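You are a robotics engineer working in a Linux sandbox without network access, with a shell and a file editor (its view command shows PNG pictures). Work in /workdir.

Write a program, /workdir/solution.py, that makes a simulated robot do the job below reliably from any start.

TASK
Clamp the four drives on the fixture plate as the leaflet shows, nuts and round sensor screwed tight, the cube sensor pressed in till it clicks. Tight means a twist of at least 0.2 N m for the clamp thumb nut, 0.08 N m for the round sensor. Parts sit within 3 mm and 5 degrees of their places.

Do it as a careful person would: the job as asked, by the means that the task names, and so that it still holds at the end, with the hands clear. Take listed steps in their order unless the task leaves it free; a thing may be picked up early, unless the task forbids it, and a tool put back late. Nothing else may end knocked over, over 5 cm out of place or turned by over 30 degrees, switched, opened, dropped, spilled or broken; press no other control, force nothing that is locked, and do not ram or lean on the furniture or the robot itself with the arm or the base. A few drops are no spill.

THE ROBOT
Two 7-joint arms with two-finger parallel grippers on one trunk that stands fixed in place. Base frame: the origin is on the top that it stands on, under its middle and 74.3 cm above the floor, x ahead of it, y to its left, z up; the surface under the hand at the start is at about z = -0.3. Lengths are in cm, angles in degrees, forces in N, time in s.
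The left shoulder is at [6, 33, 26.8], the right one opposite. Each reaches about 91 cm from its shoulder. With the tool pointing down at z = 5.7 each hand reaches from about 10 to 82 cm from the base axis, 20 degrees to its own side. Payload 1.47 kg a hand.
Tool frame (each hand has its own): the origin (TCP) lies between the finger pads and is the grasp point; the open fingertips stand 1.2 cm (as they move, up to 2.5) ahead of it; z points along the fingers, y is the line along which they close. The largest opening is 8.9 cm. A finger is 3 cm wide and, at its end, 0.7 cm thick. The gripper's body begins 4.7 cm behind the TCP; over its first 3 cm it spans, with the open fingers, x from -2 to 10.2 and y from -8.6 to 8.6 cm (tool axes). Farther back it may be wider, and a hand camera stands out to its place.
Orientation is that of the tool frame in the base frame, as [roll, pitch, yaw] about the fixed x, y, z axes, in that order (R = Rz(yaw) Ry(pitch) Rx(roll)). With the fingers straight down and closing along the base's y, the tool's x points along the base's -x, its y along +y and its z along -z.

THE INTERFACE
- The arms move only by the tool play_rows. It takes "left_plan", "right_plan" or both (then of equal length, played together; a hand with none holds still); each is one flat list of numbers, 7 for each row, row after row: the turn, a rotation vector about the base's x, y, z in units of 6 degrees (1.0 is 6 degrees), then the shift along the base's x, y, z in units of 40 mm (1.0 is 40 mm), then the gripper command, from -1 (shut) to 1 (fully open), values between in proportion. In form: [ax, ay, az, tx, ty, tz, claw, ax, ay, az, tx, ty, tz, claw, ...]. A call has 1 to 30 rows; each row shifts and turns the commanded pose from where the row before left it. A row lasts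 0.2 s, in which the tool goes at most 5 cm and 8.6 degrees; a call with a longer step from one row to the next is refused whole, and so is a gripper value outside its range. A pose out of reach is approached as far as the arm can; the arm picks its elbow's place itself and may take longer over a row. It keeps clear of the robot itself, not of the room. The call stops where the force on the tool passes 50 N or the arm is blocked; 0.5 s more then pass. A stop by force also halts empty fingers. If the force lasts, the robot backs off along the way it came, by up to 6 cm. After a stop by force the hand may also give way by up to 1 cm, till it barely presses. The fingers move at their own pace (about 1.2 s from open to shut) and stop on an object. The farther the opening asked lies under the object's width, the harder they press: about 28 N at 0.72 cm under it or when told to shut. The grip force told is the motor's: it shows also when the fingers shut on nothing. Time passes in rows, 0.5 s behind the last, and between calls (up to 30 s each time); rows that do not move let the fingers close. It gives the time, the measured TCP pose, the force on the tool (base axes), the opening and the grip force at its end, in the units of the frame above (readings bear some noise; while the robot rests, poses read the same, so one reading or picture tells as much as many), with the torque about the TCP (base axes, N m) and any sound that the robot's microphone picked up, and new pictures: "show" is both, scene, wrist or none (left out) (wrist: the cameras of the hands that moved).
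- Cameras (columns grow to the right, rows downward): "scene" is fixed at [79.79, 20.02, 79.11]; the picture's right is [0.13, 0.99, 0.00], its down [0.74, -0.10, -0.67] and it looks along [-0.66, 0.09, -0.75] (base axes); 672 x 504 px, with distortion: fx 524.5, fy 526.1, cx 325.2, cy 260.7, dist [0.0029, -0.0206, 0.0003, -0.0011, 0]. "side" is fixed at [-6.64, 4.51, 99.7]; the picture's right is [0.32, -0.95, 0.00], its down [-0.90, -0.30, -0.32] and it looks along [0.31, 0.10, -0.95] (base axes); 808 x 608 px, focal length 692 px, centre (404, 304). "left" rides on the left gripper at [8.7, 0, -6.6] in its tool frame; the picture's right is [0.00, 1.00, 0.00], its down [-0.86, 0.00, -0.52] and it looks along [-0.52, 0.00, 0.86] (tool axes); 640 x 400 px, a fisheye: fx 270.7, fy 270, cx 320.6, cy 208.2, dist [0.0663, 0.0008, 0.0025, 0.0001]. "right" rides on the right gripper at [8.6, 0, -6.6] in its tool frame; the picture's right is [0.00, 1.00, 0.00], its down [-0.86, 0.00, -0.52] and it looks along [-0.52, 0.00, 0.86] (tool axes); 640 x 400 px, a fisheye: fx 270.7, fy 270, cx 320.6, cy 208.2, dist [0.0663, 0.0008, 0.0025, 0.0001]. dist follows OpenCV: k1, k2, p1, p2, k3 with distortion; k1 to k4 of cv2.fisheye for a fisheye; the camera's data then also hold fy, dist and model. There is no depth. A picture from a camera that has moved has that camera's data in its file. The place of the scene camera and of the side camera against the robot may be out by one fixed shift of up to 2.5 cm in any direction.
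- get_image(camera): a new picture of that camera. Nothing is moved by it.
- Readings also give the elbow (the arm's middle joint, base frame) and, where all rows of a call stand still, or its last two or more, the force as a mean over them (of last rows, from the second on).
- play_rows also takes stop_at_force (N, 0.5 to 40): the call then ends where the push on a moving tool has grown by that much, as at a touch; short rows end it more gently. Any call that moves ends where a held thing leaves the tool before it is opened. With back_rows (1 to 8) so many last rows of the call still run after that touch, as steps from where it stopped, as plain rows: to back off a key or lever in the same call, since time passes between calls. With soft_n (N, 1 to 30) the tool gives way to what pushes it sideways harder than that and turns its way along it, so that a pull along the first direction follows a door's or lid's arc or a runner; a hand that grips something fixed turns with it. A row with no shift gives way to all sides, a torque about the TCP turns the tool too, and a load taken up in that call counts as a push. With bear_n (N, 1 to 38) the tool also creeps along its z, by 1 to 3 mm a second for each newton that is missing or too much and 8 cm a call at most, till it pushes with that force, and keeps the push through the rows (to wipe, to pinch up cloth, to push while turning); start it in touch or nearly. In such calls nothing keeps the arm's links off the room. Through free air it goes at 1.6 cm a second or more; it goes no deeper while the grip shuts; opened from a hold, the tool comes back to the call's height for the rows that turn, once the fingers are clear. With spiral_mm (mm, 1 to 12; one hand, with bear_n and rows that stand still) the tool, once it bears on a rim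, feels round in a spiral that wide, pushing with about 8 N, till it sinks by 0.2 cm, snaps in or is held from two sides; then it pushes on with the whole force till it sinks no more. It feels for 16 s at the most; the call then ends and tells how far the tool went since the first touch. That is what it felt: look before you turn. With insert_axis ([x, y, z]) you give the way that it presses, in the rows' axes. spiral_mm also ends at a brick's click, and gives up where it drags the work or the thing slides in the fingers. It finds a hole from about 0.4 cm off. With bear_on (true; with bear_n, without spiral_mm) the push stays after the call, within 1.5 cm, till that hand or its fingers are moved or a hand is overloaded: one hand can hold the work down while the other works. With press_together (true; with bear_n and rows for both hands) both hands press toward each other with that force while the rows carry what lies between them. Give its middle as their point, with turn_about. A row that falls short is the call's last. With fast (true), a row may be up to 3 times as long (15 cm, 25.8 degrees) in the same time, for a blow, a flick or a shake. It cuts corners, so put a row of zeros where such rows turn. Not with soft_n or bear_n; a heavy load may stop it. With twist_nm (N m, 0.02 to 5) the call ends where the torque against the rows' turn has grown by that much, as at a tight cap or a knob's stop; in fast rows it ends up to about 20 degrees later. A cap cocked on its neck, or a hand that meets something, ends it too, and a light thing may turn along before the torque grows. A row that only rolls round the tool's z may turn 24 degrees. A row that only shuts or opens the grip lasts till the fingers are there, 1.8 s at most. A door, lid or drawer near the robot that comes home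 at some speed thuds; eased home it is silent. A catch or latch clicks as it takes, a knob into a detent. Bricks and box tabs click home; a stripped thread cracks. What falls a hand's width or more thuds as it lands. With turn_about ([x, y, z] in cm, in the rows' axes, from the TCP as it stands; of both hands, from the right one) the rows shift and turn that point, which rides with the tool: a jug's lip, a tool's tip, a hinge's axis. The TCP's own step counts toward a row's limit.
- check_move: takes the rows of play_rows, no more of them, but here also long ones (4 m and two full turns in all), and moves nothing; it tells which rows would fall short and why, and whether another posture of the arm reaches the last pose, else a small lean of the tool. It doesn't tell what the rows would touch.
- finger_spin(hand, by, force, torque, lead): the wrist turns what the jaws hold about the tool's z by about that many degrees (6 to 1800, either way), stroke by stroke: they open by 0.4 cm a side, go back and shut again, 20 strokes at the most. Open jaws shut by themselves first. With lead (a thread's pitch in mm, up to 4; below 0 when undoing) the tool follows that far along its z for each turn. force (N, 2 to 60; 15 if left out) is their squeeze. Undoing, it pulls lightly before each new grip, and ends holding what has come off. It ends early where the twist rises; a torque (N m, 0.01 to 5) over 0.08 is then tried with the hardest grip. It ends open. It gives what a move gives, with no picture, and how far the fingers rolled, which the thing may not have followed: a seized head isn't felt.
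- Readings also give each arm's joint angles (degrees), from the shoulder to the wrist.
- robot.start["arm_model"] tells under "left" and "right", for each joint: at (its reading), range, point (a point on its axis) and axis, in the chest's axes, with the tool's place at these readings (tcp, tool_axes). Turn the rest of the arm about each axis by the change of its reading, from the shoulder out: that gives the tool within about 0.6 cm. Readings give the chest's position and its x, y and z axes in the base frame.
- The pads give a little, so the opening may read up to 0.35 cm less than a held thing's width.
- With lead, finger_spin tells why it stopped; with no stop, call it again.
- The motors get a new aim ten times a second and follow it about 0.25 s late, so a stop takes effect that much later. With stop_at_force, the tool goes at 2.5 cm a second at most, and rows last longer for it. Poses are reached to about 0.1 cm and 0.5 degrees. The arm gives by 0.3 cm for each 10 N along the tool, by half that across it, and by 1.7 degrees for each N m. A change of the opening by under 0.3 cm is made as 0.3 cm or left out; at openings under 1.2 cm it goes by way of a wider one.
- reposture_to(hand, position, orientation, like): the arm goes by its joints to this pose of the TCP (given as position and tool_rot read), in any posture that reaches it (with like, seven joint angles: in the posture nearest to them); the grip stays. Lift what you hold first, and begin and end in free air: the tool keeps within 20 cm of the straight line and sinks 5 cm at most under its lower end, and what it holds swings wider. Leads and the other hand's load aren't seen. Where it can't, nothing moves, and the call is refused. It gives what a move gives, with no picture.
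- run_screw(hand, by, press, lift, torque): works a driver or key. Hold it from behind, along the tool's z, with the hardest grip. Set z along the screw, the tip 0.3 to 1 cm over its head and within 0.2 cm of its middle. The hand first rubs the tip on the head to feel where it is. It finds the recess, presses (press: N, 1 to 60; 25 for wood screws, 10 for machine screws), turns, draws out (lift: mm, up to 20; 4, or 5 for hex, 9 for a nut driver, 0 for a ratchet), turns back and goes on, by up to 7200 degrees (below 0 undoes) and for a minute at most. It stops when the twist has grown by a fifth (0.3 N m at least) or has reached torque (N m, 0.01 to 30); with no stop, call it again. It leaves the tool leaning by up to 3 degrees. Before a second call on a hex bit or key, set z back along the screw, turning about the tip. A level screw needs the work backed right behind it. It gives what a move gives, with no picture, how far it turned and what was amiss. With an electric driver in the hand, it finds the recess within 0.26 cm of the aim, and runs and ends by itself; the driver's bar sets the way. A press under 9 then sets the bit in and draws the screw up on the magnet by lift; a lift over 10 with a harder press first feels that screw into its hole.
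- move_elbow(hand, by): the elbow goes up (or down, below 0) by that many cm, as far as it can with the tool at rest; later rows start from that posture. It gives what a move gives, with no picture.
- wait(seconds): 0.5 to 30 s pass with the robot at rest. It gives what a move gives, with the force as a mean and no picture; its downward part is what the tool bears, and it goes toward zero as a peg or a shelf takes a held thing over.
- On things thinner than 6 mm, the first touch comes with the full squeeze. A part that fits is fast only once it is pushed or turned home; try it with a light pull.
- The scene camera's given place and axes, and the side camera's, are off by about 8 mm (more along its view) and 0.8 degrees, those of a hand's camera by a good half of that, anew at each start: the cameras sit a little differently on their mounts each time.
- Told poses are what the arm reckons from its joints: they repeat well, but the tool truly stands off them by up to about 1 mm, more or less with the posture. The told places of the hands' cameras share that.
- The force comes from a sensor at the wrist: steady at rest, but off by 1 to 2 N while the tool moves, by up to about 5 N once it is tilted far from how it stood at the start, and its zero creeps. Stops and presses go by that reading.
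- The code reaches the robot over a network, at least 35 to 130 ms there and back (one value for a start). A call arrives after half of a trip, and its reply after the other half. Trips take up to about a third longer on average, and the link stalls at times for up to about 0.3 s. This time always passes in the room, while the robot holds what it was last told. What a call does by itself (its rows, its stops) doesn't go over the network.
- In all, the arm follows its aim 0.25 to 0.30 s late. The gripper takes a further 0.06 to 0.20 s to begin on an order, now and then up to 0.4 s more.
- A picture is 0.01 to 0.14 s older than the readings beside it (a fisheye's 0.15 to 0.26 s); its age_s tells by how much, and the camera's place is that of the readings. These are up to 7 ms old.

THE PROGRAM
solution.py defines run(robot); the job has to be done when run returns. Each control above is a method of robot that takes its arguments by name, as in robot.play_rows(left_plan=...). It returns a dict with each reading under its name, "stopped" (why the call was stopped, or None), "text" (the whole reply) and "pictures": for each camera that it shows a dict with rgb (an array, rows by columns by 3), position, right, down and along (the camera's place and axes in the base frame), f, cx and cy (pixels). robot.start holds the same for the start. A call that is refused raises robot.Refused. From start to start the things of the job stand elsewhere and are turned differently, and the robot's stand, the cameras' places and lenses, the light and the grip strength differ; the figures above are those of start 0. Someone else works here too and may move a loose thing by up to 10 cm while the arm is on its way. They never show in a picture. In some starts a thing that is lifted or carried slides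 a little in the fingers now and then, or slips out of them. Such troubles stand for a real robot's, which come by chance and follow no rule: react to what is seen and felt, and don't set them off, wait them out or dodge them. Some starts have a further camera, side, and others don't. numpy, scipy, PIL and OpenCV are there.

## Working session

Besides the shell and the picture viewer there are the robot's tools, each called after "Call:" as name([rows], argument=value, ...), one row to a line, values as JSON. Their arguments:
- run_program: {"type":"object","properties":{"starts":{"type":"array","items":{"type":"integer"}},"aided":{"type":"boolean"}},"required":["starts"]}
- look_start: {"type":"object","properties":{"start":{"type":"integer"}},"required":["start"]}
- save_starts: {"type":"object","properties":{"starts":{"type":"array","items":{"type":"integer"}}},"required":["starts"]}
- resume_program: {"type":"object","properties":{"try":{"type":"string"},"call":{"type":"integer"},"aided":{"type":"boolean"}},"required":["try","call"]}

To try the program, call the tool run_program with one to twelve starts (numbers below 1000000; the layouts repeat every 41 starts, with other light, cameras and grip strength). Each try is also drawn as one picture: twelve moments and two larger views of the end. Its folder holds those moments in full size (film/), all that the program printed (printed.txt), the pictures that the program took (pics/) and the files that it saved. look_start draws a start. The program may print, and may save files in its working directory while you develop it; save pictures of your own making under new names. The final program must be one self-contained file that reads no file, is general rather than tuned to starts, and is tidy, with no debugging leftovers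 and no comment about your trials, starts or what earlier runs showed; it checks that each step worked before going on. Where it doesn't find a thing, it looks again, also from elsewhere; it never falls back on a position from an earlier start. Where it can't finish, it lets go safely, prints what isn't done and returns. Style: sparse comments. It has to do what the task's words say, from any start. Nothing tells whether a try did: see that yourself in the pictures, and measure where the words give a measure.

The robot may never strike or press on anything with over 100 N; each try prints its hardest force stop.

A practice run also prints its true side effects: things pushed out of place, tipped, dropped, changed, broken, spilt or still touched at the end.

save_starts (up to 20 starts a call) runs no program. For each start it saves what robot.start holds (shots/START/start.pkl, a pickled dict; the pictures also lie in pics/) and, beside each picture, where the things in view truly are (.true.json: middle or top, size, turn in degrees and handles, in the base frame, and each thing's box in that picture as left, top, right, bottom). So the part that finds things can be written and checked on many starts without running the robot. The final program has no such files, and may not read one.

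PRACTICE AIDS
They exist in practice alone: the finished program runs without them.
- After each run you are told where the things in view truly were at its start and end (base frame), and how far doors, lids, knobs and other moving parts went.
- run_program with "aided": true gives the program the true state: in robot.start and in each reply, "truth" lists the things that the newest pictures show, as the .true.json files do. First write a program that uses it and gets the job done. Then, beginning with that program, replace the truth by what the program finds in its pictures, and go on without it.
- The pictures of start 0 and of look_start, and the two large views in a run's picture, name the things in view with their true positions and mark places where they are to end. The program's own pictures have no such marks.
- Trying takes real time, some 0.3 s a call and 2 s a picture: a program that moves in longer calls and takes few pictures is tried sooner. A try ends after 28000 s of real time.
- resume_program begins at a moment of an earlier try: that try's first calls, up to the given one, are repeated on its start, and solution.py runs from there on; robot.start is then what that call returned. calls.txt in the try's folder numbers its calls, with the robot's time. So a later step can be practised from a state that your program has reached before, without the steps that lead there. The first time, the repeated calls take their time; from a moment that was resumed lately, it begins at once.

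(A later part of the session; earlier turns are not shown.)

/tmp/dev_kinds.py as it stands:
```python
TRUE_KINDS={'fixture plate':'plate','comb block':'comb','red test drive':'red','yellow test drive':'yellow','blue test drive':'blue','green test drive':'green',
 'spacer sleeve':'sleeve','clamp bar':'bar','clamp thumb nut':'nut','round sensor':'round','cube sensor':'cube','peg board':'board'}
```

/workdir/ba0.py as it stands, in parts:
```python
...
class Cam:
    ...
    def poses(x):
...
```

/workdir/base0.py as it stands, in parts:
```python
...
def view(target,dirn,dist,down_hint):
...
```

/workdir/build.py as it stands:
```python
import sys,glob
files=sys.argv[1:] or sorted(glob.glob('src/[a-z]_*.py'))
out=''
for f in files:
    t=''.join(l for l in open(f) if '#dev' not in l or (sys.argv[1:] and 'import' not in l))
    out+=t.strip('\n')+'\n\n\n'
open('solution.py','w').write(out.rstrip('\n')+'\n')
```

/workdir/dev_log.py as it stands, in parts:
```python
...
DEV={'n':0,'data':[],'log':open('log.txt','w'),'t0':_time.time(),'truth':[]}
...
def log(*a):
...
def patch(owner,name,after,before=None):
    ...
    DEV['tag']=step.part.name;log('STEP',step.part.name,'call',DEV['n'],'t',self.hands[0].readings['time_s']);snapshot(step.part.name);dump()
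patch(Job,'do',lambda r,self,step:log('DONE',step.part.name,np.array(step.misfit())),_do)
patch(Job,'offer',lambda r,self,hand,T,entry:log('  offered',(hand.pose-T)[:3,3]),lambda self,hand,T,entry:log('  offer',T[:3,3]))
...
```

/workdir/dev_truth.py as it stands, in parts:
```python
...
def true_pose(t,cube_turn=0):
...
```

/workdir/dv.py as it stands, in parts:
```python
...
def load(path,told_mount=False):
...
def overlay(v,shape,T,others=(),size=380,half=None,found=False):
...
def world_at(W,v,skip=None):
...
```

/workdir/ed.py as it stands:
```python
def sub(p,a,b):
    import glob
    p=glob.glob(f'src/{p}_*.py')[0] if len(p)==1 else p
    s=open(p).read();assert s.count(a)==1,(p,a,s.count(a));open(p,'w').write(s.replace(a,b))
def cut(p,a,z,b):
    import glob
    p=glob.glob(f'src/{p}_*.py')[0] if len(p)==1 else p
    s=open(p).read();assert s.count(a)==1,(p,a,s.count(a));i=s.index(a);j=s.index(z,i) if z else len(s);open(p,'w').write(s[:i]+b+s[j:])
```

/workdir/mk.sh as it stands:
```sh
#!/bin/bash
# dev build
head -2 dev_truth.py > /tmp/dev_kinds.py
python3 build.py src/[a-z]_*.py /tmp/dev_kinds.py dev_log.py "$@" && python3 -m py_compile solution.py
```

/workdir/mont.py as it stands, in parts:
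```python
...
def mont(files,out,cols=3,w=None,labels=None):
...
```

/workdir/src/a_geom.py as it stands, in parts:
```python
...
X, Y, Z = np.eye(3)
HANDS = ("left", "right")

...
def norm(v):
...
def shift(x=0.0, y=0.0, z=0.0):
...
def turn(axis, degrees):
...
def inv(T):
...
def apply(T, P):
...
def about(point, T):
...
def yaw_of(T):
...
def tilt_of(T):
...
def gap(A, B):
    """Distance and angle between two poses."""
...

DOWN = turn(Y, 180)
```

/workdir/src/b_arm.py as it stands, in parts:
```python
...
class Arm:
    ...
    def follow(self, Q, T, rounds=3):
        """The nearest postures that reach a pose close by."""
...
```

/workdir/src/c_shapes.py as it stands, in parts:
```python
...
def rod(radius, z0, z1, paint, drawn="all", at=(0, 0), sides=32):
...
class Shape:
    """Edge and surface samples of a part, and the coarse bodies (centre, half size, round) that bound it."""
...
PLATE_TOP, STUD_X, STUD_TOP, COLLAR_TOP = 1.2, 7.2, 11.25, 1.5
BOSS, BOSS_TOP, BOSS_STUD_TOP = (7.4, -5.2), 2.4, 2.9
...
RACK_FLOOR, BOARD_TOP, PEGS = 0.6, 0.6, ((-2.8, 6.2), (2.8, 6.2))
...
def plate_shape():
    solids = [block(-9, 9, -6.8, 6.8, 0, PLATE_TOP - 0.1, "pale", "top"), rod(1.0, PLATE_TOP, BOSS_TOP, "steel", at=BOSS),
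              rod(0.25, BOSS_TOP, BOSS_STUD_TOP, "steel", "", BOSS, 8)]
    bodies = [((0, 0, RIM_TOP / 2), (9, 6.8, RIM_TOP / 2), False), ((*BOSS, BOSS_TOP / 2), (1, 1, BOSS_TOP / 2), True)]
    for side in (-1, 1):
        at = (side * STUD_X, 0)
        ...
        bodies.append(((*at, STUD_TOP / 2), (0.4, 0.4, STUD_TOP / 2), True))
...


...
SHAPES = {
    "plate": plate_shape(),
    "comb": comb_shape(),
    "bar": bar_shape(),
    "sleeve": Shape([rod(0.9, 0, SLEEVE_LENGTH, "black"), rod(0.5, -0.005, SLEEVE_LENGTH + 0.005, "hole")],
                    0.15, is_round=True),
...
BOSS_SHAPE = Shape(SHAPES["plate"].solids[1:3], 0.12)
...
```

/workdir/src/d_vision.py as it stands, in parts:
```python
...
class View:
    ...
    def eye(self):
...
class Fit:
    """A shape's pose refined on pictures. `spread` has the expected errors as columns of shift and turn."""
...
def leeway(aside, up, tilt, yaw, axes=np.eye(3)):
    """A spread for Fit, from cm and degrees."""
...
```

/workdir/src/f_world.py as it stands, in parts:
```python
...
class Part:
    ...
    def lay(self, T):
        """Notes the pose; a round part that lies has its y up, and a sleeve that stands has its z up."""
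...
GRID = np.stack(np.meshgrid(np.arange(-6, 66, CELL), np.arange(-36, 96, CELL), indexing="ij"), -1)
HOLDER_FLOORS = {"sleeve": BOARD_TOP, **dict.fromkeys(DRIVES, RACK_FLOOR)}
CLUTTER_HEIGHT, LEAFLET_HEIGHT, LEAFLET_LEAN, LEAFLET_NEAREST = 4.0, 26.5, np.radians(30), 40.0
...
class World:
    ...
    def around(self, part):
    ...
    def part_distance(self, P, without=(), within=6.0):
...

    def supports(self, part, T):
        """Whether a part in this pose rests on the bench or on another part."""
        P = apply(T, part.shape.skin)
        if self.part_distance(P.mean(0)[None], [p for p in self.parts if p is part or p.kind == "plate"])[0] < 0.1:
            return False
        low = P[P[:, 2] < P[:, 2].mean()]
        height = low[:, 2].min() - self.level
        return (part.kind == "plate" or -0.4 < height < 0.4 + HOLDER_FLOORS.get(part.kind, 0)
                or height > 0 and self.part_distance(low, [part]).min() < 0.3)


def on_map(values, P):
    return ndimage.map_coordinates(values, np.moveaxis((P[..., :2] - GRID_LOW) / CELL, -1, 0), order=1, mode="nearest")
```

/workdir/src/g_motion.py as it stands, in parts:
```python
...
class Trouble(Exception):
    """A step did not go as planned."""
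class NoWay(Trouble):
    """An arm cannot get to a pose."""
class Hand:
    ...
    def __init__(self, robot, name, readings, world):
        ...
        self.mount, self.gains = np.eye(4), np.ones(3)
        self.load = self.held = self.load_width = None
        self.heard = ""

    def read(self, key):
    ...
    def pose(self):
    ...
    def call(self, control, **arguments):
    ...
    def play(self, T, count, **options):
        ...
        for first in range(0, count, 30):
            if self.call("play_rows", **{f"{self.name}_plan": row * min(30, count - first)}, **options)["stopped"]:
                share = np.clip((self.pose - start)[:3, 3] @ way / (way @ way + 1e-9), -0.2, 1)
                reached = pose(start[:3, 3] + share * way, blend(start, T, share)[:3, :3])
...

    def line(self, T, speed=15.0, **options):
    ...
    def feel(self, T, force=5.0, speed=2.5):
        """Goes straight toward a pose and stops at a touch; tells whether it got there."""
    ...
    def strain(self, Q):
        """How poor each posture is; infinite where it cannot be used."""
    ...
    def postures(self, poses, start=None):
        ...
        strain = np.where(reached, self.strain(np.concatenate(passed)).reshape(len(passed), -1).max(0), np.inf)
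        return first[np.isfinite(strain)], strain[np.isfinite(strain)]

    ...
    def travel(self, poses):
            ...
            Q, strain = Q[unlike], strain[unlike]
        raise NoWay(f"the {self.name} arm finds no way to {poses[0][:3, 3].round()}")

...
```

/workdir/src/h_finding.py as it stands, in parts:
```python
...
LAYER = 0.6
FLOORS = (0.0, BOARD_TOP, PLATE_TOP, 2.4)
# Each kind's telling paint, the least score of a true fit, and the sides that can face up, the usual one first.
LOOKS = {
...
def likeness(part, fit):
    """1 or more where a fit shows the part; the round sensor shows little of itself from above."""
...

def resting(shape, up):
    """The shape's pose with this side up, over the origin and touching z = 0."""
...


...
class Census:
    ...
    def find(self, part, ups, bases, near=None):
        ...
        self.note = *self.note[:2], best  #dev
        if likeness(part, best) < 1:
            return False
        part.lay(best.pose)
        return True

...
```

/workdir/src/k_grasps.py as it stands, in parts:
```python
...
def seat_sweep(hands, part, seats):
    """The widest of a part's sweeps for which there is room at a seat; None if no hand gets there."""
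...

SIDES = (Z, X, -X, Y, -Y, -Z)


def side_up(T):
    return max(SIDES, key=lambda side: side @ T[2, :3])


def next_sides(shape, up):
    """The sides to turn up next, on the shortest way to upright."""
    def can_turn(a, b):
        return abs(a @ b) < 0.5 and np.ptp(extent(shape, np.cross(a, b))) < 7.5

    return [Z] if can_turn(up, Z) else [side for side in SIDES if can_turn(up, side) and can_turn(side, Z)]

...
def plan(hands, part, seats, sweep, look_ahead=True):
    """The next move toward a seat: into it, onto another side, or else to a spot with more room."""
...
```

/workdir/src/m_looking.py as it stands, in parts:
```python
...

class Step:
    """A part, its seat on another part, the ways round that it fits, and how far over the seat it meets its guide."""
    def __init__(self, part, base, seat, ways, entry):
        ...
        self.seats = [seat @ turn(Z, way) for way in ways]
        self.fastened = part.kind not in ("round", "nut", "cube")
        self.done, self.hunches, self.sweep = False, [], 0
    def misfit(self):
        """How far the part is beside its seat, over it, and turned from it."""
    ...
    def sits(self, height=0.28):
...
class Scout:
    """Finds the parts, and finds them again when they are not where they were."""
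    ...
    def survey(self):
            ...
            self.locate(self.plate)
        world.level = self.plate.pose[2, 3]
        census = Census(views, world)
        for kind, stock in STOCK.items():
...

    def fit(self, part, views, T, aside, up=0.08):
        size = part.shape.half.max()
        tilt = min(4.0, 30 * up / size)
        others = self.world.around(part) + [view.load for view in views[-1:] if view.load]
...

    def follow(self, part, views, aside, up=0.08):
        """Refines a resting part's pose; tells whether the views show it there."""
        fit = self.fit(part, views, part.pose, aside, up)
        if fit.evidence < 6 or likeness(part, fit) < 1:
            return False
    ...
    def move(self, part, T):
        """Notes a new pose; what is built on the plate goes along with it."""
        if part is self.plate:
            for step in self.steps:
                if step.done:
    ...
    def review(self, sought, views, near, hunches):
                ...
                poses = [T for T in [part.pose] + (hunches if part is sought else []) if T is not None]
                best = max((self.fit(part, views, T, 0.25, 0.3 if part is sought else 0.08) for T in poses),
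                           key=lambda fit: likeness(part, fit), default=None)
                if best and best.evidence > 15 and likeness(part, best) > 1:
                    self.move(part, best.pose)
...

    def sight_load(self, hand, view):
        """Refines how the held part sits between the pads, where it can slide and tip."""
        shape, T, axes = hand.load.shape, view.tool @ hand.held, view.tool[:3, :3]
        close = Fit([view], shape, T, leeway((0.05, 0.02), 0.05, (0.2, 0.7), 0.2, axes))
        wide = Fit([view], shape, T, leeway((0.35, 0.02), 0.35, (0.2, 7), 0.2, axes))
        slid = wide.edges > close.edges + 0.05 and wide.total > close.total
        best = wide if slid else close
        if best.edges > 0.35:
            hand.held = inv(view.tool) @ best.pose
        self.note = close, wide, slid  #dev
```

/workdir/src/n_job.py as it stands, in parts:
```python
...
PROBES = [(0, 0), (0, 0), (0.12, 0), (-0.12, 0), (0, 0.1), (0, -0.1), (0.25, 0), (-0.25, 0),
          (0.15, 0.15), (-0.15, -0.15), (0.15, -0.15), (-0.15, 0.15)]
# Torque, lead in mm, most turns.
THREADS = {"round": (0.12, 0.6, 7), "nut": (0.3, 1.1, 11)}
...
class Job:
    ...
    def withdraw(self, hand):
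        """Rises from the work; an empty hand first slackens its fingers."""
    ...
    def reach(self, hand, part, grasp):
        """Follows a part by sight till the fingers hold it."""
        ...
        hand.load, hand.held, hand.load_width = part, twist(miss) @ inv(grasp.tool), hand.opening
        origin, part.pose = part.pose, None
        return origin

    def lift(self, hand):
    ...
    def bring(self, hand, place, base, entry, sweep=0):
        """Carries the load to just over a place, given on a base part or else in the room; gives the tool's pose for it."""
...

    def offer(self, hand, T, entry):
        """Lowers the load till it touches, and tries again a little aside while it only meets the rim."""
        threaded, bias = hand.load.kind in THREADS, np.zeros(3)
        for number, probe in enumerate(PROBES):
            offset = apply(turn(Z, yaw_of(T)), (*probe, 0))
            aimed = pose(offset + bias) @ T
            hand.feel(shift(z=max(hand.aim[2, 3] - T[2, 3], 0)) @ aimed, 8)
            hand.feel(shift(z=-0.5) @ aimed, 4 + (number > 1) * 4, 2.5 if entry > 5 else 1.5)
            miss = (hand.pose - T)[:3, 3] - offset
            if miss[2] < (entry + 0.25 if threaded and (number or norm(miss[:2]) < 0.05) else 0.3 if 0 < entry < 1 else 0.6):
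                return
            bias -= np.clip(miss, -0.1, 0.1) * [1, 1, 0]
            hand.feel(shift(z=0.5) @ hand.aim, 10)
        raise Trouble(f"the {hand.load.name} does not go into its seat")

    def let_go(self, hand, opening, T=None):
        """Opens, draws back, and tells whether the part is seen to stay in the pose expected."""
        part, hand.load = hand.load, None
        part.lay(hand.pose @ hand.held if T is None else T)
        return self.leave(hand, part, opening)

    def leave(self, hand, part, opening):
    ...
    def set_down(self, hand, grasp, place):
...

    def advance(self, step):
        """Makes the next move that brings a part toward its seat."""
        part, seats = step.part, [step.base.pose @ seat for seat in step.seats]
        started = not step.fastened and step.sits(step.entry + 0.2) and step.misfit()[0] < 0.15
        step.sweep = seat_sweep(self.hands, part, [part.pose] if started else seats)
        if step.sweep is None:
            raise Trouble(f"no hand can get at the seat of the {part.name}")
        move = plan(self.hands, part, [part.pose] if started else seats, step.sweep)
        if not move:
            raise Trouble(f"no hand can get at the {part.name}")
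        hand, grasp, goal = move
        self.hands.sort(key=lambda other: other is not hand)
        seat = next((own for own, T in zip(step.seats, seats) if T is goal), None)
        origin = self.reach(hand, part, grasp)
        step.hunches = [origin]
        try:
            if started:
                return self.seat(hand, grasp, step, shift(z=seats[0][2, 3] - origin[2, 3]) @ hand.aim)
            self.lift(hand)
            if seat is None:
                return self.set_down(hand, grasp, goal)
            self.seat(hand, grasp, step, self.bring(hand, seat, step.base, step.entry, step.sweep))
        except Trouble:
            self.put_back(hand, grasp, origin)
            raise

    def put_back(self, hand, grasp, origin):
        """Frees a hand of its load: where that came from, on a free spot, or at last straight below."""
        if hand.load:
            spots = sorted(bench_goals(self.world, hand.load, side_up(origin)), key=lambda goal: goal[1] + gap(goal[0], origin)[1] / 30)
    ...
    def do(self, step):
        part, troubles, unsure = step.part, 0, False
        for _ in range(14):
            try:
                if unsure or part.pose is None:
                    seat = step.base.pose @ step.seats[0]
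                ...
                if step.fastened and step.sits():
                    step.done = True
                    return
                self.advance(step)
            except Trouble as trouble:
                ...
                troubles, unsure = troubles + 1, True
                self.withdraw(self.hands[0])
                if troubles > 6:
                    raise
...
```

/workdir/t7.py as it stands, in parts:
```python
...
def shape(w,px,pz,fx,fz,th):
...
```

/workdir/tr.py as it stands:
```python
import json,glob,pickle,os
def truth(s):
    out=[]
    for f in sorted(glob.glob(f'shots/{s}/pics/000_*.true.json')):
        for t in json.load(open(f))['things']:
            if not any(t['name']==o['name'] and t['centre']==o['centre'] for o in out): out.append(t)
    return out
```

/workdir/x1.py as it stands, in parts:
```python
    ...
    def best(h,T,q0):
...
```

View /workdir/v/a.png

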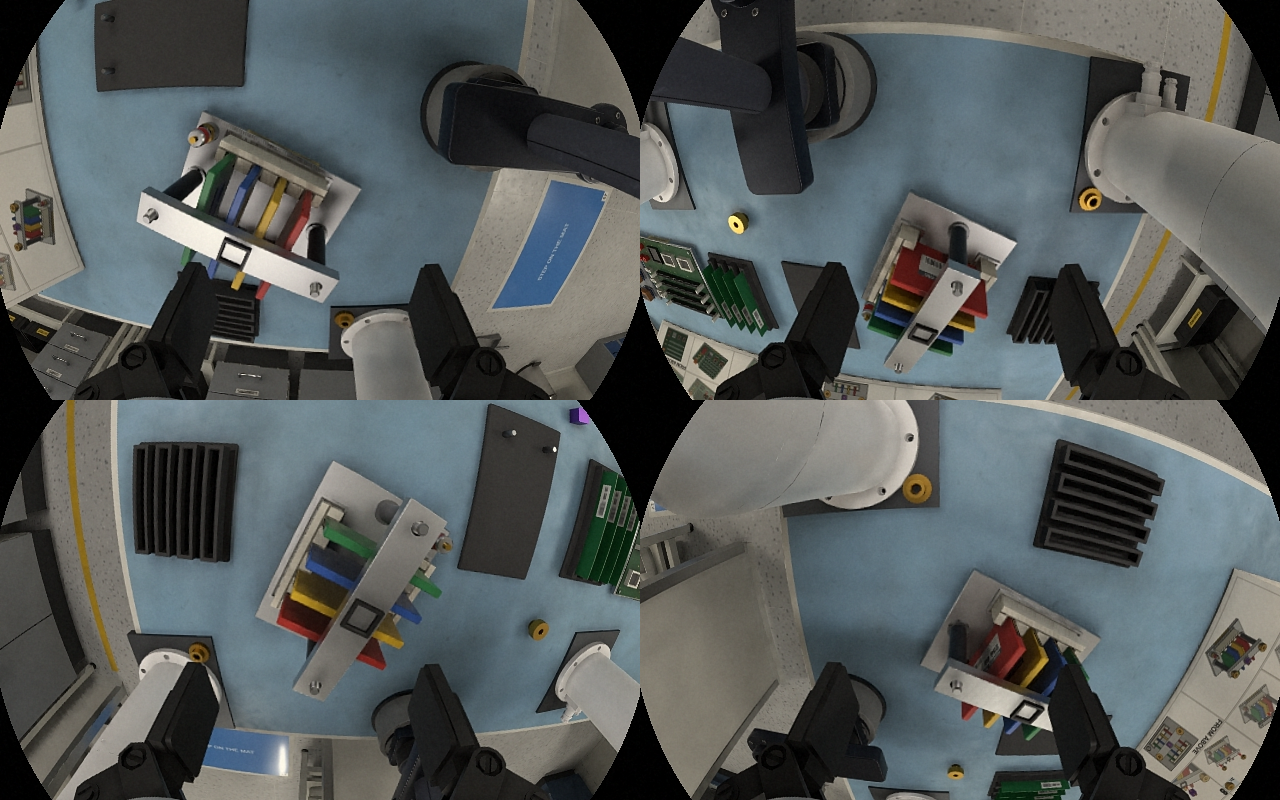

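```bash
cd /workdir && export OMP_NUM_THREADS=1; cp -r src src_016
python3 - <<'E'
from ed import *
sub('c','PLATE_TOP - 0.1, "pale"','PLATE_TOP - 0.06, "pale"')
sub('a','''DOWN = turn(Y, 180)
''','''def side_up(T):
    return max(SIDES, key=lambda side: side @ T[2, :3])


def is_level(T):
    return np.abs(T[2, :3]).max() > 1 - 1e-7


DOWN = turn(Y, 180)
''')
sub('a','''HANDS = (''','''SIDES = (Z, X, -X, Y, -Y, -Z)
HANDS = (''')
cut('k','SIDES = (Z, X','def next_sides','')
cut('f','    def supports(self','def on_map','''    def supports(self, part, T):
        """Whether a part in this pose rests on the bench or on another part, and does not run through one."""
        P = apply(T, part.shape.skin)
        holders = ("plate", "rack", "comb", "board") if part.kind in HOLDER_FLOORS else ("plate",)
        if (self.part_distance(P, [p for p in self.parts if p is part or p.kind in holders]) < -0.15).mean() > 0.12:
            return False
        low = P[P[:, 2] < P[:, 2].mean()]
        height = low[:, 2].min() - self.level
        return (part.kind == "plate" or -0.4 < height < 0.4 + HOLDER_FLOORS.get(part.kind, 0)
                or height > 0 and self.part_distance(low, [part]).min() < 0.3)

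    def settled(self, shape, T):
        """The pose made level and put on a floor, where it nearly is so already."""
        up = side_up(T)
        straight = pose(R=Rotation.align_vectors([Z], [T[:3, :3] @ up])[0].as_matrix())
        level = about(apply(T, shape.centre), straight) @ T
        corners = apply(level, shape.corners)
        if norm(corners - apply(T, shape.corners)).max() > 0.2 or shape.is_round and not up[2]:
            return T
        drop = min(self.level + np.array(FLOORS) - corners[:, 2].min(), key=abs)
        return shift(z=drop) @ level if abs(drop) < 0.28 else level


''')
sub('f','HOLDER_FLOORS = ','FLOORS = (0.0, BOARD_TOP, PLATE_TOP, BOSS_TOP)\nHOLDER_FLOORS = ')
sub('h','FLOORS = (0.0, BOARD_TOP, PLATE_TOP, 2.4)\n','')
sub('h','''        if likeness(part, best) < 1:
            return False
        part.lay(best.pose)
''','''        if likeness(part, best) < 1 or not world.supports(part, best.pose):
            return False
        if part.kind == "plate" and world.clutter is None:
            world.level = best.pose[2, 3]
        part.lay(world.settled(shape, best.pose))
''')
sub('h','''def resting(shape, up):''','''def confirms(part, fit):
    """Where a part is expected, clear edges make up for colours dulled by shade or glare."""
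    return likeness(part, fit) > (0.5 if fit.edges > 0.4 else 1)


def resting(shape, up):''')
sub('m','''        world.level = self.plate.pose[2, 3]
''','')
sub('m','''    def fit(self, part, views, T, aside, up=0.08):
        size = part.shape.half.max()
''','''    def fit(self, part, views, T, aside, up=0.0):
        size, up = part.shape.half.max(), max(up, 0.005 if is_level(T) else 0.08)
''')
sub('m','''    def follow(self, part, views, aside, up=0.08):''','''    def follow(self, part, views, aside, up=0.0):''')
sub('m','''fit.evidence < 6 or likeness(part, fit) < 1:''','''fit.evidence < 6 or not confirms(part, fit):''')
sub('m','''        if part is self.plate:
            for step in self.steps:''','''        T = self.world.settled(part.shape, T)
        if part is self.plate:
            for step in self.steps:''')
sub('m','0.3 if part is sought else 0.08)','0.3 * (part is sought))')
sub('m','best.evidence > 15 and likeness(part, best) > 1:','best.evidence > 15 and confirms(part, best):')
sub('m','leeway((0.05, 0.02), 0.05, (0.2, 0.7), 0.2, axes))','leeway((0.06, 0.03), 0.01, (0.1, 0.4), 0.2, axes))')

sub('g','''        self.heard = ""
''','''        self.heard, self.shunned = "", []
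''')
sub('g','''            if self.call("play_rows", **{f"{self.name}_plan": row * min(30, count - first)}, **options)["stopped"]:
''','''            reply = self.call("play_rows", **{f"{self.name}_plan": row * min(30, count - first)}, **options)
            if "out of reach" in reply["text"] and not reply["stopped"] and np.any(np.array(gap(self.pose, T)) > (0.25, 3)):
                self.aim = self.pose
                raise NoWay(f"the {self.name} arm does not reach {T[:3, 3].round()}")
            if reply["stopped"]:
''')
sub('g','''        raise NoWay(f"the {self.name} arm finds no way''','''        self.shunned.append(poses[0])
        raise NoWay(f"the {self.name} arm finds no way''')
sub('g','''        return first[np.isfinite(strain)], strain[np.isfinite(strain)]''','''        strain += 12 * sum(norm((T - poses[0])[:2, 3]) < 1.5 and gap(T, poses[0])[1] < 14 for T in self.shunned)
        return first[np.isfinite(strain)], strain[np.isfinite(strain)]''')
E
grep -n "def offer" -A16 src/n_job.py >/dev/null; cat > t26.py <<'E'
# relative error load-vs-base at the near view, replaying the fits offline
from dv import *
class S(Scout):
    def __init__(s,W): s.world=W;s.plate=None
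rows=[]
for path in sys.argv[1:]:
    W,H,V=load(path,True);sc=S(W);lv=None
    for i,v in enumerate(V):
        d=v.d
        if not(d['load'] and V[i-1].d['load']==d['load'] and d['n']-V[i-1].d['n']<6 and not V[i-2].d['load']): continue
        part=world_at(W,V[i-3],None);W.level-=.04;P={p.name:p for p in W.parts};part=P[d['load']];hand=v.hand
        for p in W.parts:
            if p.pose is not None: p.lay(W.settled(p.shape,p.pose))
        old=part.pose;
        pl=P['fixture plate'];
        if norm((v.tool[:3,3]-pl.pose[:3,3])[:2])>10: continue
        tr_=lambda k,T:min((t for t in d['truth'] if TRUE_KINDS.get(t['name'])==k),key=lambda t:norm(T[:3,3]-t['centre']),default=None)
        tp,tl=tr_('plate',pl.pose),tr_(part.kind,v.tool)
        if not tp or not tl: continue
        part.pose=None;hand.load=part
        nominal=V[i-1].d['held'];true=inv(v.tool)@true_pose(tl)
        T=v.tool@nominal;T=W.settled(part.shape,T) if 0 else T;T[2,3]=true_pose(tl)[2,3]+W.level-tp['foot_top_z'][0];hand.held=inv(v.tool)@T
        for views,a in (([V[i-1]],.2),([V[i-1],v],.12)):
            sc.sight_load(hand,views[-1]);sc.follow(pl,views,a)
        c=apply(v.tool@hand.held,part.shape.centre)
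        def rel(pl): return (v.tool[:3,:3].T@pl[:3,:3]@(apply(inv(pl),c)-apply(inv(true_pose(tp)),tl['centre'])))[:2]
        e1=rel(pl.pose);sc.follow(pl,[v],.06);e2=rel(pl.pose)
        print(path[-7:],part.name,e1.round(2),e2.round(2));rows.append((*e1,*e2));hand.load=None
print(np.mean(rows,0),np.std(rows,0))
E
python3 t26.py runs/016_start0 runs/016_start1 runs/016_start6
```

```text
_start0 round sensor [-0.   -0.02] [ 0.02 -0.05]
_start0 first comb [-0.   -0.04] [0.01 0.01]
_start0 second comb [ 0.02 -0.03] [ 0.02 -0.03]
_start0 red drive [0.02 0.05] [0.02 0.04]
_start0 yellow drive [0.01 0.03] [0.01 0.03]
_start0 blue drive [-0.04  0.01] [-0.04  0.01]
_start0 green drive [-0.03 -0.02] [-0.03 -0.02]
_start0 first sleeve [-0.01  0.03] [-0.01  0.03]
_start0 first sleeve [-0.09  0.02] [-0.09  0.03]
_start0 second sleeve [ 0.01 -0.04] [ 0.   -0.05]
_start0 second sleeve [-0.02  0.03] [-0.02  0.02]
_start0 clamp bar [-0.01  0.05] [0.   0.04]
_start0 first thumb nut [ 0.1  -0.12] [ 0.1  -0.12]
_start0 second thumb nut [ 0.01 -0.07] [-0.   -0.07]
_start0 second thumb nut [ 0.04 -0.12] [ 0.03 -0.11]
_start0 second thumb nut [ 0.01 -0.08] [ 0.   -0.07]
_start0 second thumb nut [-0.04 -0.06] [-0.03 -0.03]
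_start1 round sensor [ 0.17 -0.01] [0.17 0.  ]
_start1 first comb [-0.04 -0.01] [-0.05  0.01]
_start1 second comb [0.05 0.  ] [0.04 0.  ]
_start1 red drive [ 0.06 -0.  ] [ 0.06 -0.02]
_start1 yellow drive [ 0.06 -0.  ] [ 0.03 -0.02]
_start1 blue drive [0.   0.05] [-0.01  0.04]
_start1 green drive [0.08 0.05] [0.07 0.01]
_start1 first sleeve [-0.02 -0.01] [-0.03 -0.02]
_start1 second sleeve [-0.   -0.06] [-0.01 -0.05]
_start1 clamp bar [ 0.09 -0.04] [ 0.09 -0.08]
_start1 first thumb nut [0.15 0.06] [0.15 0.05]
_start6 round sensor [0.41 0.09] [0.43 0.08]
_start6 first comb [-0.02 -0.  ] [-0.02  0.01]
_start6 second comb [ 0.03 -0.01] [0.02 0.01]
_start6 red drive [-0.04  0.03] [-0.03  0.03]
_start6 yellow drive [-0.05 -0.02] [-0.06 -0.02]
_start6 blue drive [-0.07  0.03] [-0.07  0.04]
_start6 green drive [-0.05  0.04] [-0.04  0.07]
_start6 first sleeve [-0.09 -0.02] [-0.1  -0.02]
_start6 second sleeve [-0.13 -0.03] [-0.14 -0.03]
_start6 clamp bar [0.15 0.3 ] [0.11 0.22]
[0.019 0.001 0.016 0.001] [0.092 0.067 0.092 0.058]
```

```bash
cd /workdir && export OMP_NUM_THREADS=1; python3 - <<'E'
from ed import *
sub('t26.py',"        print(path[-7:],part.name","""        if part.kind in('nut','sleeve','bar','round'):
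            if part.kind=='round': sh=BOSS_SHAPE;A=pl.pose
            else:
                sh=TIP;A=min((pl.pose@shift(x) for x in(-STUD_X,STUD_X)),key=lambda A:norm(A[:2,3]-v.eye[:2]*(part.kind=='bar')-c[:2]*(part.kind!='bar')))
            oth=W.around(pl)+[(part,v.tool@hand.held)];f=Fit([v],sh,A,leeway(.08,.005,.01,.01),oth)
            e2=rel(f.pose@inv(A)@pl.pose);print('   tip e%.2f n%.0f'%(f.edges,f.evidence),i,end=' ')
            if len(ims)<20: ims.append(overlay(v,sh,f.pose,oth,size=260,half=42))
        else: hand.load=None;continue
        print(path[-7:],part.name""")
sub('t26.py',"rows=[]","rows=[];ims=[];TIP=Shape([rod(.4,10.3,STUD_TOP,'steel','upper')],.08)")
open('t26.py','a').write("mont(ims,'v/a.png',5)\n")
E
python3 t26.py runs/016_start0 runs/016_start1 runs/016_start6
```

```text
   tip e0.60 n15 19 _start0 round sensor [-0.   -0.02] [ 0.03 -0.01]
   tip e0.51 n4 66 _start0 first sleeve [-0.01  0.03] [ 0.03 -0.01]
   tip e0.64 n3 77 _start0 first sleeve [-0.09  0.02] [-0.08  0.  ]
   tip e0.84 n2 92 _start0 second sleeve [ 0.01 -0.04] [-0.02 -0.01]
   tip e0.82 n1 113 _start0 second sleeve [-0.02  0.03] [-0.02  0.04]
   tip e0.00 n0 118 _start0 clamp bar [-0.01  0.05] [0.   0.04]
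   tip e0.41 n4 159 _start0 first thumb nut [ 0.1  -0.12] [ 0.13 -0.08]
   tip e0.59 n5 164 _start0 second thumb nut [ 0.01 -0.07] [-0.1  -0.06]
   tip e0.56 n5 178 _start0 second thumb nut [ 0.04 -0.12] [-0.06 -0.11]
   tip e0.50 n5 192 _start0 second thumb nut [ 0.01 -0.08] [-0.1  -0.08]
   tip e0.57 n5 212 _start0 second thumb nut [-0.04 -0.06] [-0.13 -0.05]
   tip e0.78 n15 24 _start1 round sensor [ 0.17 -0.01] [0.17 0.03]
   tip e0.89 n2 59 _start1 first sleeve [-0.02 -0.01] [-0.06 -0.01]
   tip e0.92 n2 64 _start1 second sleeve [-0.   -0.06] [-0.02 -0.03]
   tip e0.00 n0 69 _start1 clamp bar [ 0.09 -0.04] [ 0.09 -0.08]
   tip e0.87 n4 74 _start1 first thumb nut [0.15 0.06] [0.16 0.02]
   tip e0.70 n15 34 _start6 round sensor [0.41 0.09] [0.41 0.09]
   tip e0.75 n1 78 _start6 first sleeve [-0.09 -0.02] [-0.1  -0.06]
   tip e0.79 n1 101 _start6 second sleeve [-0.13 -0.03] [-0.14  0.  ]
   tip e0.00 n0 115 _start6 clamp bar [0.15 0.3 ] [0.11 0.22]
[ 0.037 -0.006  0.015 -0.008] [0.116 0.088 0.129 0.072]
```

View /workdir/v/a.png

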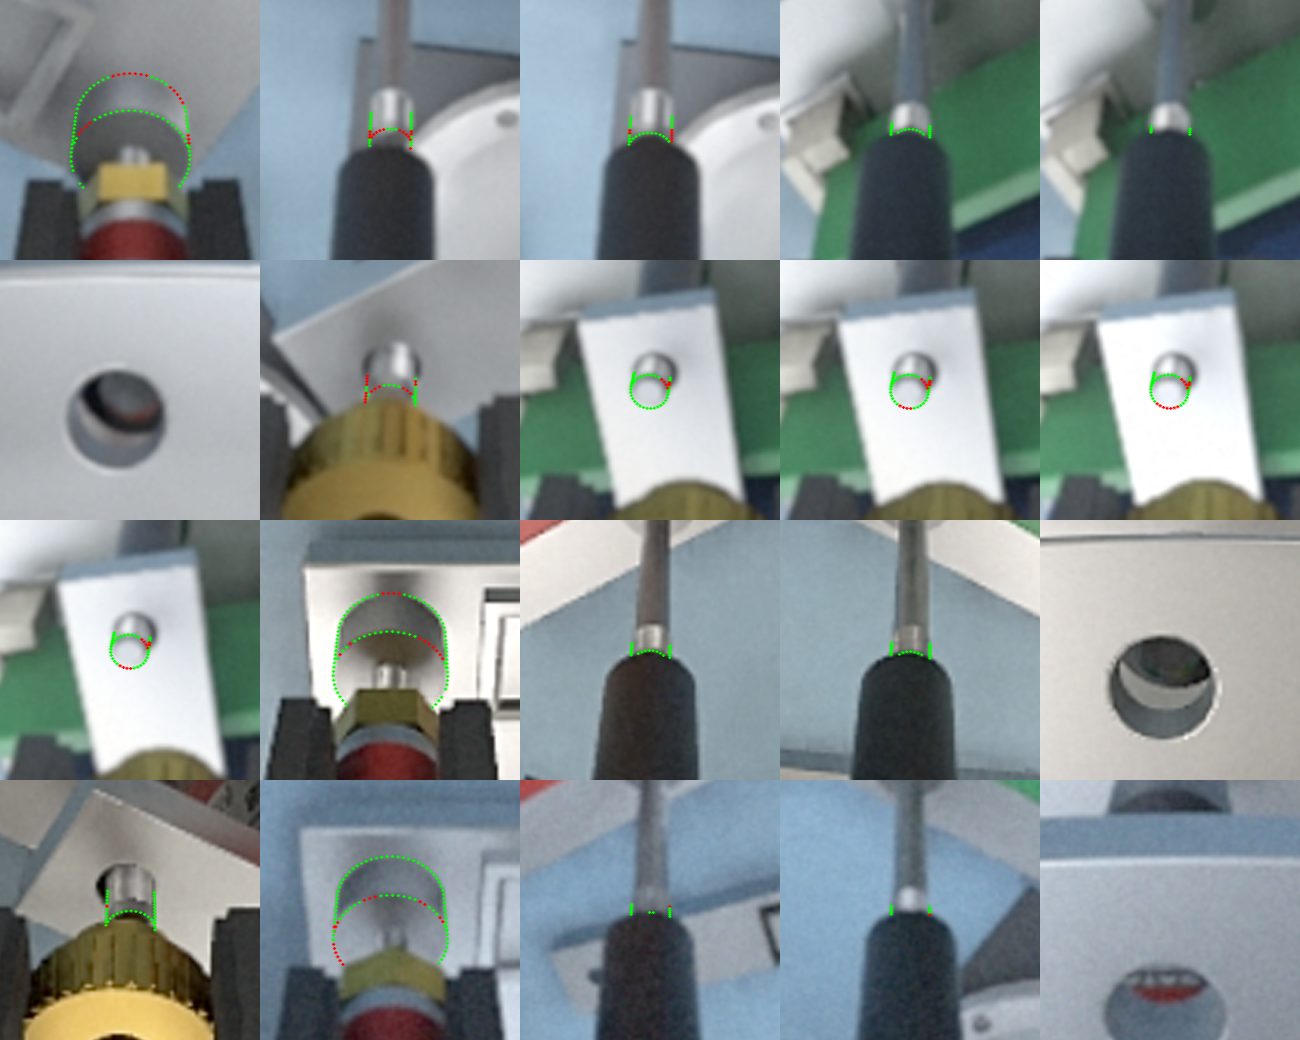

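```bash
cd /workdir && export OMP_NUM_THREADS=1; cat > t27.py <<'E'
# true slide of loads relative to the first believed hold, in tool axes; and error of the final belief
from dv import *
for path in sys.argv[1:]:
    D=pickle.load(open(path+'/views.pkl','rb'))
    for i,d in enumerate(D):
        if not d['load']: continue
        if not D[i-1]['load']: first=d['held'];last=None
        k=d['parts'][d['load']][0];c=[t for t in d['truth'] if TRUE_KINDS.get(t['name'])==k]
        if not c: continue
        t=min(c,key=lambda t:norm(d['tool'][:3,3]-t['centre']))
        e=apply(inv(d['tool']),t['centre'])-apply(first,SHAPES[k].centre);dt=t['tilt']-tilt_of(d['tool']@first)
        if 3>norm(e)>.22 or abs(dt)>3: print(path[-11:],i,d['load'],e.round(2),'down',(-d['tool'][2,:3]).round(1),'dtilt %.0f'%dt)
E
python3 t27.py runs/015_start* runs/016_start*
```

```text
/015_start1 19 round sensor [ 0.11 -0.01  0.19] down [-0.8  0.   0.6] dtilt 1
/016_start0 18 round sensor [-0.1   0.02  0.26] down [0. 0. 1.] dtilt -0
/016_start0 19 round sensor [ 0.01 -0.02  0.25] down [-0.  0.  1.] dtilt 0
/016_start0 33 red drive [0.23 0.   0.45] down [0.5 0.  0.9] dtilt 1
/016_start0 34 red drive [ 0.27 -0.04  0.48] down [ 0.5 -0.   0.9] dtilt -1
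/016_start0 67 first sleeve [ 0.2  -0.06 -0.15] down [0.4 0.  0.9] dtilt 1
/016_start0 68 first sleeve [ 0.24  0.02 -0.13] down [0.4 0.  0.9] dtilt 1
/016_start0 93 second sleeve [ 0.11 -0.03  0.27] down [0. 0. 1.] dtilt 1
/016_start0 94 second sleeve [0.13 0.01 0.24] down [0. 0. 1.] dtilt 1
/016_start0 123 first thumb nut [0.07 0.03 0.21] down [ 0. -0.  1.] dtilt -2
/016_start0 163 second thumb nut [0.15 0.04 0.11] down [-0.  0.  1.] dtilt 4
/016_start0 164 second thumb nut [0.14 0.01 0.12] down [-0.1 -0.   1. ] dtilt 4
/016_start0 165 second thumb nut [ 0.12 -0.07  0.12] down [-0.1  0.   1. ] dtilt 4
/016_start0 166 second thumb nut [0.12 0.01 0.12] down [-0.1 -0.   1. ] dtilt 4
/016_start0 167 second thumb nut [0.12 0.06 0.12] down [-0.1  0.   1. ] dtilt 5
/016_start0 168 second thumb nut [0.14 0.   0.17] down [0.1 0.  1. ] dtilt -4
/016_start0 169 second thumb nut [ 0.08 -0.03  0.13] down [0.1 0.  1. ] dtilt -4
/016_start0 211 second thumb nut [0.1  0.02 0.19] down [-0. -0.  1.] dtilt 5
/016_start0 212 second thumb nut [ 0.09 -0.    0.2 ] down [-0.1  0.   1. ] dtilt 4
/016_start0 213 second thumb nut [ 0.08 -0.05  0.17] down [-0.1 -0.   1. ] dtilt 4
/016_start0 214 second thumb nut [ 0.08 -0.01  0.12] down [-0.1  0.   1. ] dtilt 4
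/016_start0 215 second thumb nut [ 0.08 -0.03  0.08] down [-0.1  0.   1. ] dtilt 4
/016_start0 216 second thumb nut [ 0.05 -0.04  0.15] down [0.1 0.  1. ] dtilt -4
/016_start0 217 second thumb nut [0.09 0.02 0.16] down [0.1 0.  1. ] dtilt -4
/016_start1 23 round sensor [-0.14  0.02  0.23] down [ 0. -0.  1.] dtilt 1
/016_start6 33 round sensor [-0.12  0.02  0.27] down [0. 0. 1.] dtilt 1
/016_start6 34 round sensor [-0.15 -0.01  0.3 ] down [-0. -0.  1.] dtilt 1
/016_start6 38 first comb [0.11 0.01 0.55] down [ 0. -0.  1.] dtilt 1
/016_start6 39 first comb [ 0.06 -0.03  0.59] down [0. 0. 1.] dtilt 1
/016_start6 43 second comb [0.02 0.02 0.39] down [-0.  0.  1.] dtilt -0
/016_start6 44 second comb [-0.01  0.01  0.34] down [0. 0. 1.] dtilt 0
```

```bash
cd /workdir && export OMP_NUM_THREADS=1; grep STEP runs/016_start6/log.txt | tail -2; grep -n -m3 -E " 1060\.2| 1060 " runs/016_start6/calls.txt; sed -n 1,4p runs/016_start6/calls.txt | cut -c1-200; python3 - <<'E'
from ed import *
cut('m','    def sight_load(self','','''    def sight_load(self, hand, view):
        """Refines how the held part sits between the pads, where its weight can make it slide."""
        shape, T, axes = hand.load.shape, view.tool @ hand.held, view.tool[:3, :3]
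        spread = leeway((0.06, 0.03), 0.01, (0.1, 0.4), 0.2, axes)
        ways = range(0, 60, 10) if hand.load.kind == "round" else [0]
        close = max((Fit([view], shape, T @ turn(Z, way), spread) for way in ways), key=lambda fit: fit.total)
        spread = leeway((0.06, 0.01), 0.06, (0.1, 1.5), 0.1, axes)
        wide = Fit([view], shape, pose(0.2 * axes @ hand.sag) @ close.pose, np.c_[spread, np.r_[0.3 * axes @ hand.sag, 0, 0, 0]])
        slid = wide.edges > close.edges + 0.03 and wide.total > close.total
        best = wide if slid else close
        if best.edges < 0.4:
            best = Fit([view], shape, T, leeway((0.35, 0.02), 0.35, (0.2, 7), 0.2, axes))
        if best.edges > 0.4:
            hand.held = inv(view.tool) @ best.pose
        self.note = close, wide, slid  #dev
''')
E
grep -n "held" src/n_job.py
```

```text
STEP clamp bar call 512 t 957.5
STEP first thumb nut call 576 t 1060.2
576:576 1060.2 s play_rows
1 1.4 s reposture_to
2 3.6 s reposture_to
3 4.7 s wait
4 4.8 s get_image
25:        return raised(T, self.world, hand.load, hand.held)
61:        hand.load, hand.held, hand.load_width = part, twist(miss) @ inv(grasp.tool), hand.opening
75:            return (base.pose @ place if base else place) @ inv(hand.held)
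112:        part.lay(hand.pose @ hand.held if T is None else T)
161:        part.lay(T @ hand.held)
208:            places = (T for T, _ in spots if np.isfinite(crowding(self.world, T @ inv(hand.held), grasp, [])))
```

```bash
cd /workdir && export OMP_NUM_THREADS=1; python3 - <<'E'
from ed import *
cut('m','        spread = leeway((0.06, 0.03)','        spread = leeway((0.06, 0.01)','''        close = Fit([view], shape, T, leeway((0.06, 0.03), 0.01, (0.1, 0.4), 0.2, axes))
''')
sub('g','self.load = self.held = self.load_width = None','self.load = self.held = self.load_width = self.sag = None')
sub('n','''        origin, part.pose = part.pose, None
''','''        origin, part.pose, hand.sag = part.pose, None, -hand.pose[2, :3]
''')
cut('n','    def offer(self','    def let_go','''    def offer(self, hand, T, entry):
        """Lowers the load till it touches, and tries again a little aside while it only meets the rim."""
        threaded, bias = entry and hand.load.kind in THREADS, np.zeros(3)
        for number, probe in enumerate(PROBES):
            offset = apply(turn(Z, yaw_of(T)), (*probe, 0))
            aimed = pose(offset + bias) @ T
            hand.feel(shift(z=max(hand.aim[2, 3] - T[2, 3], 0)) @ aimed, 8)
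            hand.feel(shift(z=-0.5) @ aimed, 4 + (number > 1) * 4, 2.5 if entry > 5 else 1.5)
            miss = (hand.pose - T)[:3, 3] - offset
            if not threaded and miss[2] < (0.3 if 0 < entry < 1 else 0.6):
                return
            if threaded:
                hand.line(shift(z=-0.15) @ hand.aim)
            bias -= np.clip(miss, -0.1, 0.1) * [1, 1, 0]
            # A thread that has taken holds the part down.
            if not hand.feel(shift(z=0.6) @ hand.aim, 4 if threaded else 10, 1.5) and threaded and miss[2] < entry + 0.3:
                return
            if hand.load.kind == "round" and number > 1 and miss[2] < entry + 0.1: hand.feel(shift(z=-0.5) @ aimed, 4, 1.5); return  #dev
        raise Trouble(f"the {hand.load.name} does not go into its seat")

''')
sub('n','''          (0.15, 0.15), (-0.15, -0.15), (0.15, -0.15), (-0.15, 0.15)]''','''          (0.15, 0.18), (-0.15, -0.18), (0.15, -0.18), (-0.15, 0.18), (0.4, 0), (-0.4, 0)]''')
cut('n','    def advance(self','    def put_back','''    def advance(self, step):
        """Makes the next move that brings a part toward its seat."""
        part, seats = step.part, [step.base.pose @ seat for seat in step.seats]
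        started = part.kind in FASTENED and step.sits(step.entry)
        step.sweep = seat_sweep(self.hands, part, [part.pose] if started else seats)
        if step.sweep is None:
            raise Trouble(f"no hand can get at the seat of the {part.name}")
        move = plan(self.hands, part, [part.pose] if started else seats, step.sweep, not started)
        if not move:
            raise Trouble(f"no hand can get at the {part.name}")
        hand, grasp, goal = move
        self.hands.sort(key=lambda other: other is not hand)
        seat, at = next((own for own, T in zip(step.seats, seats) if T is goal), None), part.pose
        step.hunches = [at]
        try:
            step.hunches = [self.reach(hand, part, grasp)]
            if started:
                return self.seat(hand, grasp, step, shift(z=seats[0][2, 3] - at[2, 3]) @ hand.aim)
            self.lift(hand)
            at = goal
            if seat is None:
                return self.set_down(hand, grasp, goal)
            self.seat(hand, grasp, step, self.bring(hand, seat, step.base, step.entry, step.sweep))
        except Trouble:
            hand.shunned.append(at @ grasp.tool)
            self.put_back(hand, grasp, step.hunches[0])
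            raise

''')
sub('m','''part.kind not in ("round", "nut", "cube")''','''part.kind not in FASTENED''')
sub('m','''class Step:''','''FASTENED = ("round", "nut", "cube")


class Step:''')
sub('n','''                    step.done = True
''','''                    step.done = True
                    part.lay(min((step.base.pose @ seat for seat in step.seats), key=lambda T: gap(T, part.pose)[1]))
''')
sub('n','''                self.withdraw(self.hands[0])
                if troubles''','''                self.withdraw(self.hands[0])
                if troubles''')
sub('n','''        part, troubles, unsure = step.part, 0, False
''','''        part, troubles, unsure = step.part, 0, False
        for hand in self.hands:
            hand.shunned = []
''')
sub('g','strain += 12 * sum(','strain += 5 * sum(')
sub('dev_log.py',"""patch(Job,'do',lambda r,self,step:log('DONE',step.part.name,np.array(step.misfit())),_do)""","""patch(Job,'do',lambda r,self,step:log('DONE',step.part.name,DEV.get('misfit')),_do)
patch(Step,'sits',lambda r,self,*a:DEV.update(misfit=np.array(self.misfit())))""")
E
cat > resume.py <<'E'
# resume.py RUN START TAG : dev build that starts from the state saved at that step
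import sys,pickle,zlib,base64,os,numpy as np
run,s,tag=sys.argv[1:4]
st=[x for x in pickle.load(open(f'runs/{run}_start{s}/states.pkl','rb')) if x['tag']==tag][0]
st['maps']=[(m.dtype.name,m.astype(np.float16).tobytes()) for m in st['maps']]
def plain(x):
    if isinstance(x,np.ndarray): return ('arr',x.tolist())
    if isinstance(x,(list,tuple)): return [plain(y) for y in x]
    return x.item() if isinstance(x,np.generic) else x
blob=base64.b64encode(zlib.compress(pickle.dumps({k:plain(v) for k,v in st.items()}),9))
open('/tmp/dev_resume.py','w').write(f'''
import zlib,base64
def _arr(x): return np.array(x[1]) if isinstance(x,tuple) else [_arr(y) for y in x] if isinstance(x,list) else x
ST={{k:_arr(v) for k,v in _pickle.loads(zlib.decompress(base64.b64decode({blob!r}))).items()}}
def _resume(self):
    J=DEV['job'];W=J.world;W.level=ST['level'];DEV['n']=ST['n']
    W.leaflets,W.bench,W.clutter,W.bare=[np.frombuffer(b,np.float16).reshape(GRID.shape[:2]).astype(t) for t,b in ST['maps']]
    W.parts+=[Part(k,n) for k,n,_,_ in ST['parts'][len(W.parts):]]
    for p,(k,n,T,l) in zip(W.parts,ST['parts']): p.pose,p.last_seen=T,l
    J.hands.sort(key=lambda h:h.name!=ST['hands'][0][0])
    for h,x in zip(J.hands,ST['hands']): h.mount,h.gains,h.aim,h.asked=x[1:]
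    for s,x in zip(J.steps,ST['steps']): s.done,s.fastened=x
    for p in W.parts:
        if p.pose is not None: p.lay(W.settled(p.shape,p.pose))
    for s in J.steps:
        if s.done: s.part.lay(min((s.base.pose@a for a in s.seats),key=lambda T:gap(T,s.part.pose)[1]))
Scout.survey=_resume
_do0=Job.do
Job.do=lambda self,step:step.done or _do0(self,step)
''')
os.system('./mk.sh /tmp/dev_resume.py '+' '.join(sys.argv[4:]));print('call',st['n'])
E
sed -i 's/T\[2,3\]=true_pose(tl)\[2,3\]+W.level-tp\[.foot_top_z.\]\[0\];hand.held=inv(v.tool)@T/hand.held=inv(v.tool)@T;hand.sag=-v.tool[2,:3]/' t26.py; python3 t26.py runs/016_start0 runs/016_start1 runs/016_start6 | cut -c18-; python3 resume.py 016 1 "first thumb nut"
```

```text
19 _start0 round sensor [ 0.16 -0.02] [ 0.2  -0.01]
6 _start0 first sleeve [-0.13  0.03] [-0.1  -0.01]
7 _start0 first sleeve [-0.11  0.02] [-0.1  0. ]
2 _start0 second sleeve [ 0.02 -0.04] [-0.02 -0.01]
13 _start0 second sleeve [-0.07  0.01] [-0.08  0.02]
18 _start0 clamp bar [-0.02  0.05] [-0.01  0.04]
59 _start0 first thumb nut [ 0.15 -0.11] [ 0.18 -0.08]
64 _start0 second thumb nut [ 0.05 -0.07] [-0.06 -0.07]
78 _start0 second thumb nut [ 0.16 -0.11] [ 0.06 -0.11]
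92 _start0 second thumb nut [ 0.02 -0.08] [-0.09 -0.08]
12 _start0 second thumb nut [ 0.12 -0.05] [ 0.02 -0.04]
24 _start1 round sensor [ 0.28 -0.01] [0.27 0.03]
9 _start1 first sleeve [ 0.04 -0.01] [-0.   -0.01]
4 _start1 second sleeve [-0.3  -0.09] [-0.32 -0.06]
9 _start1 clamp bar [ 0.08 -0.04] [ 0.08 -0.08]
4 _start1 first thumb nut [0.25 0.06] [0.27 0.03]
34 _start6 round sensor [0.32 0.09] [0.31 0.09]
8 _start6 first sleeve [-0.09 -0.02] [-0.1  -0.06]
01 _start6 second sleeve [-0.11 -0.03] [-0.12  0.01]
15 _start6 clamp bar [0.15 0.3 ] [0.11 0.22]
.026 -0.008] [0.152 0.088 0.156 0.072]
call 364
```

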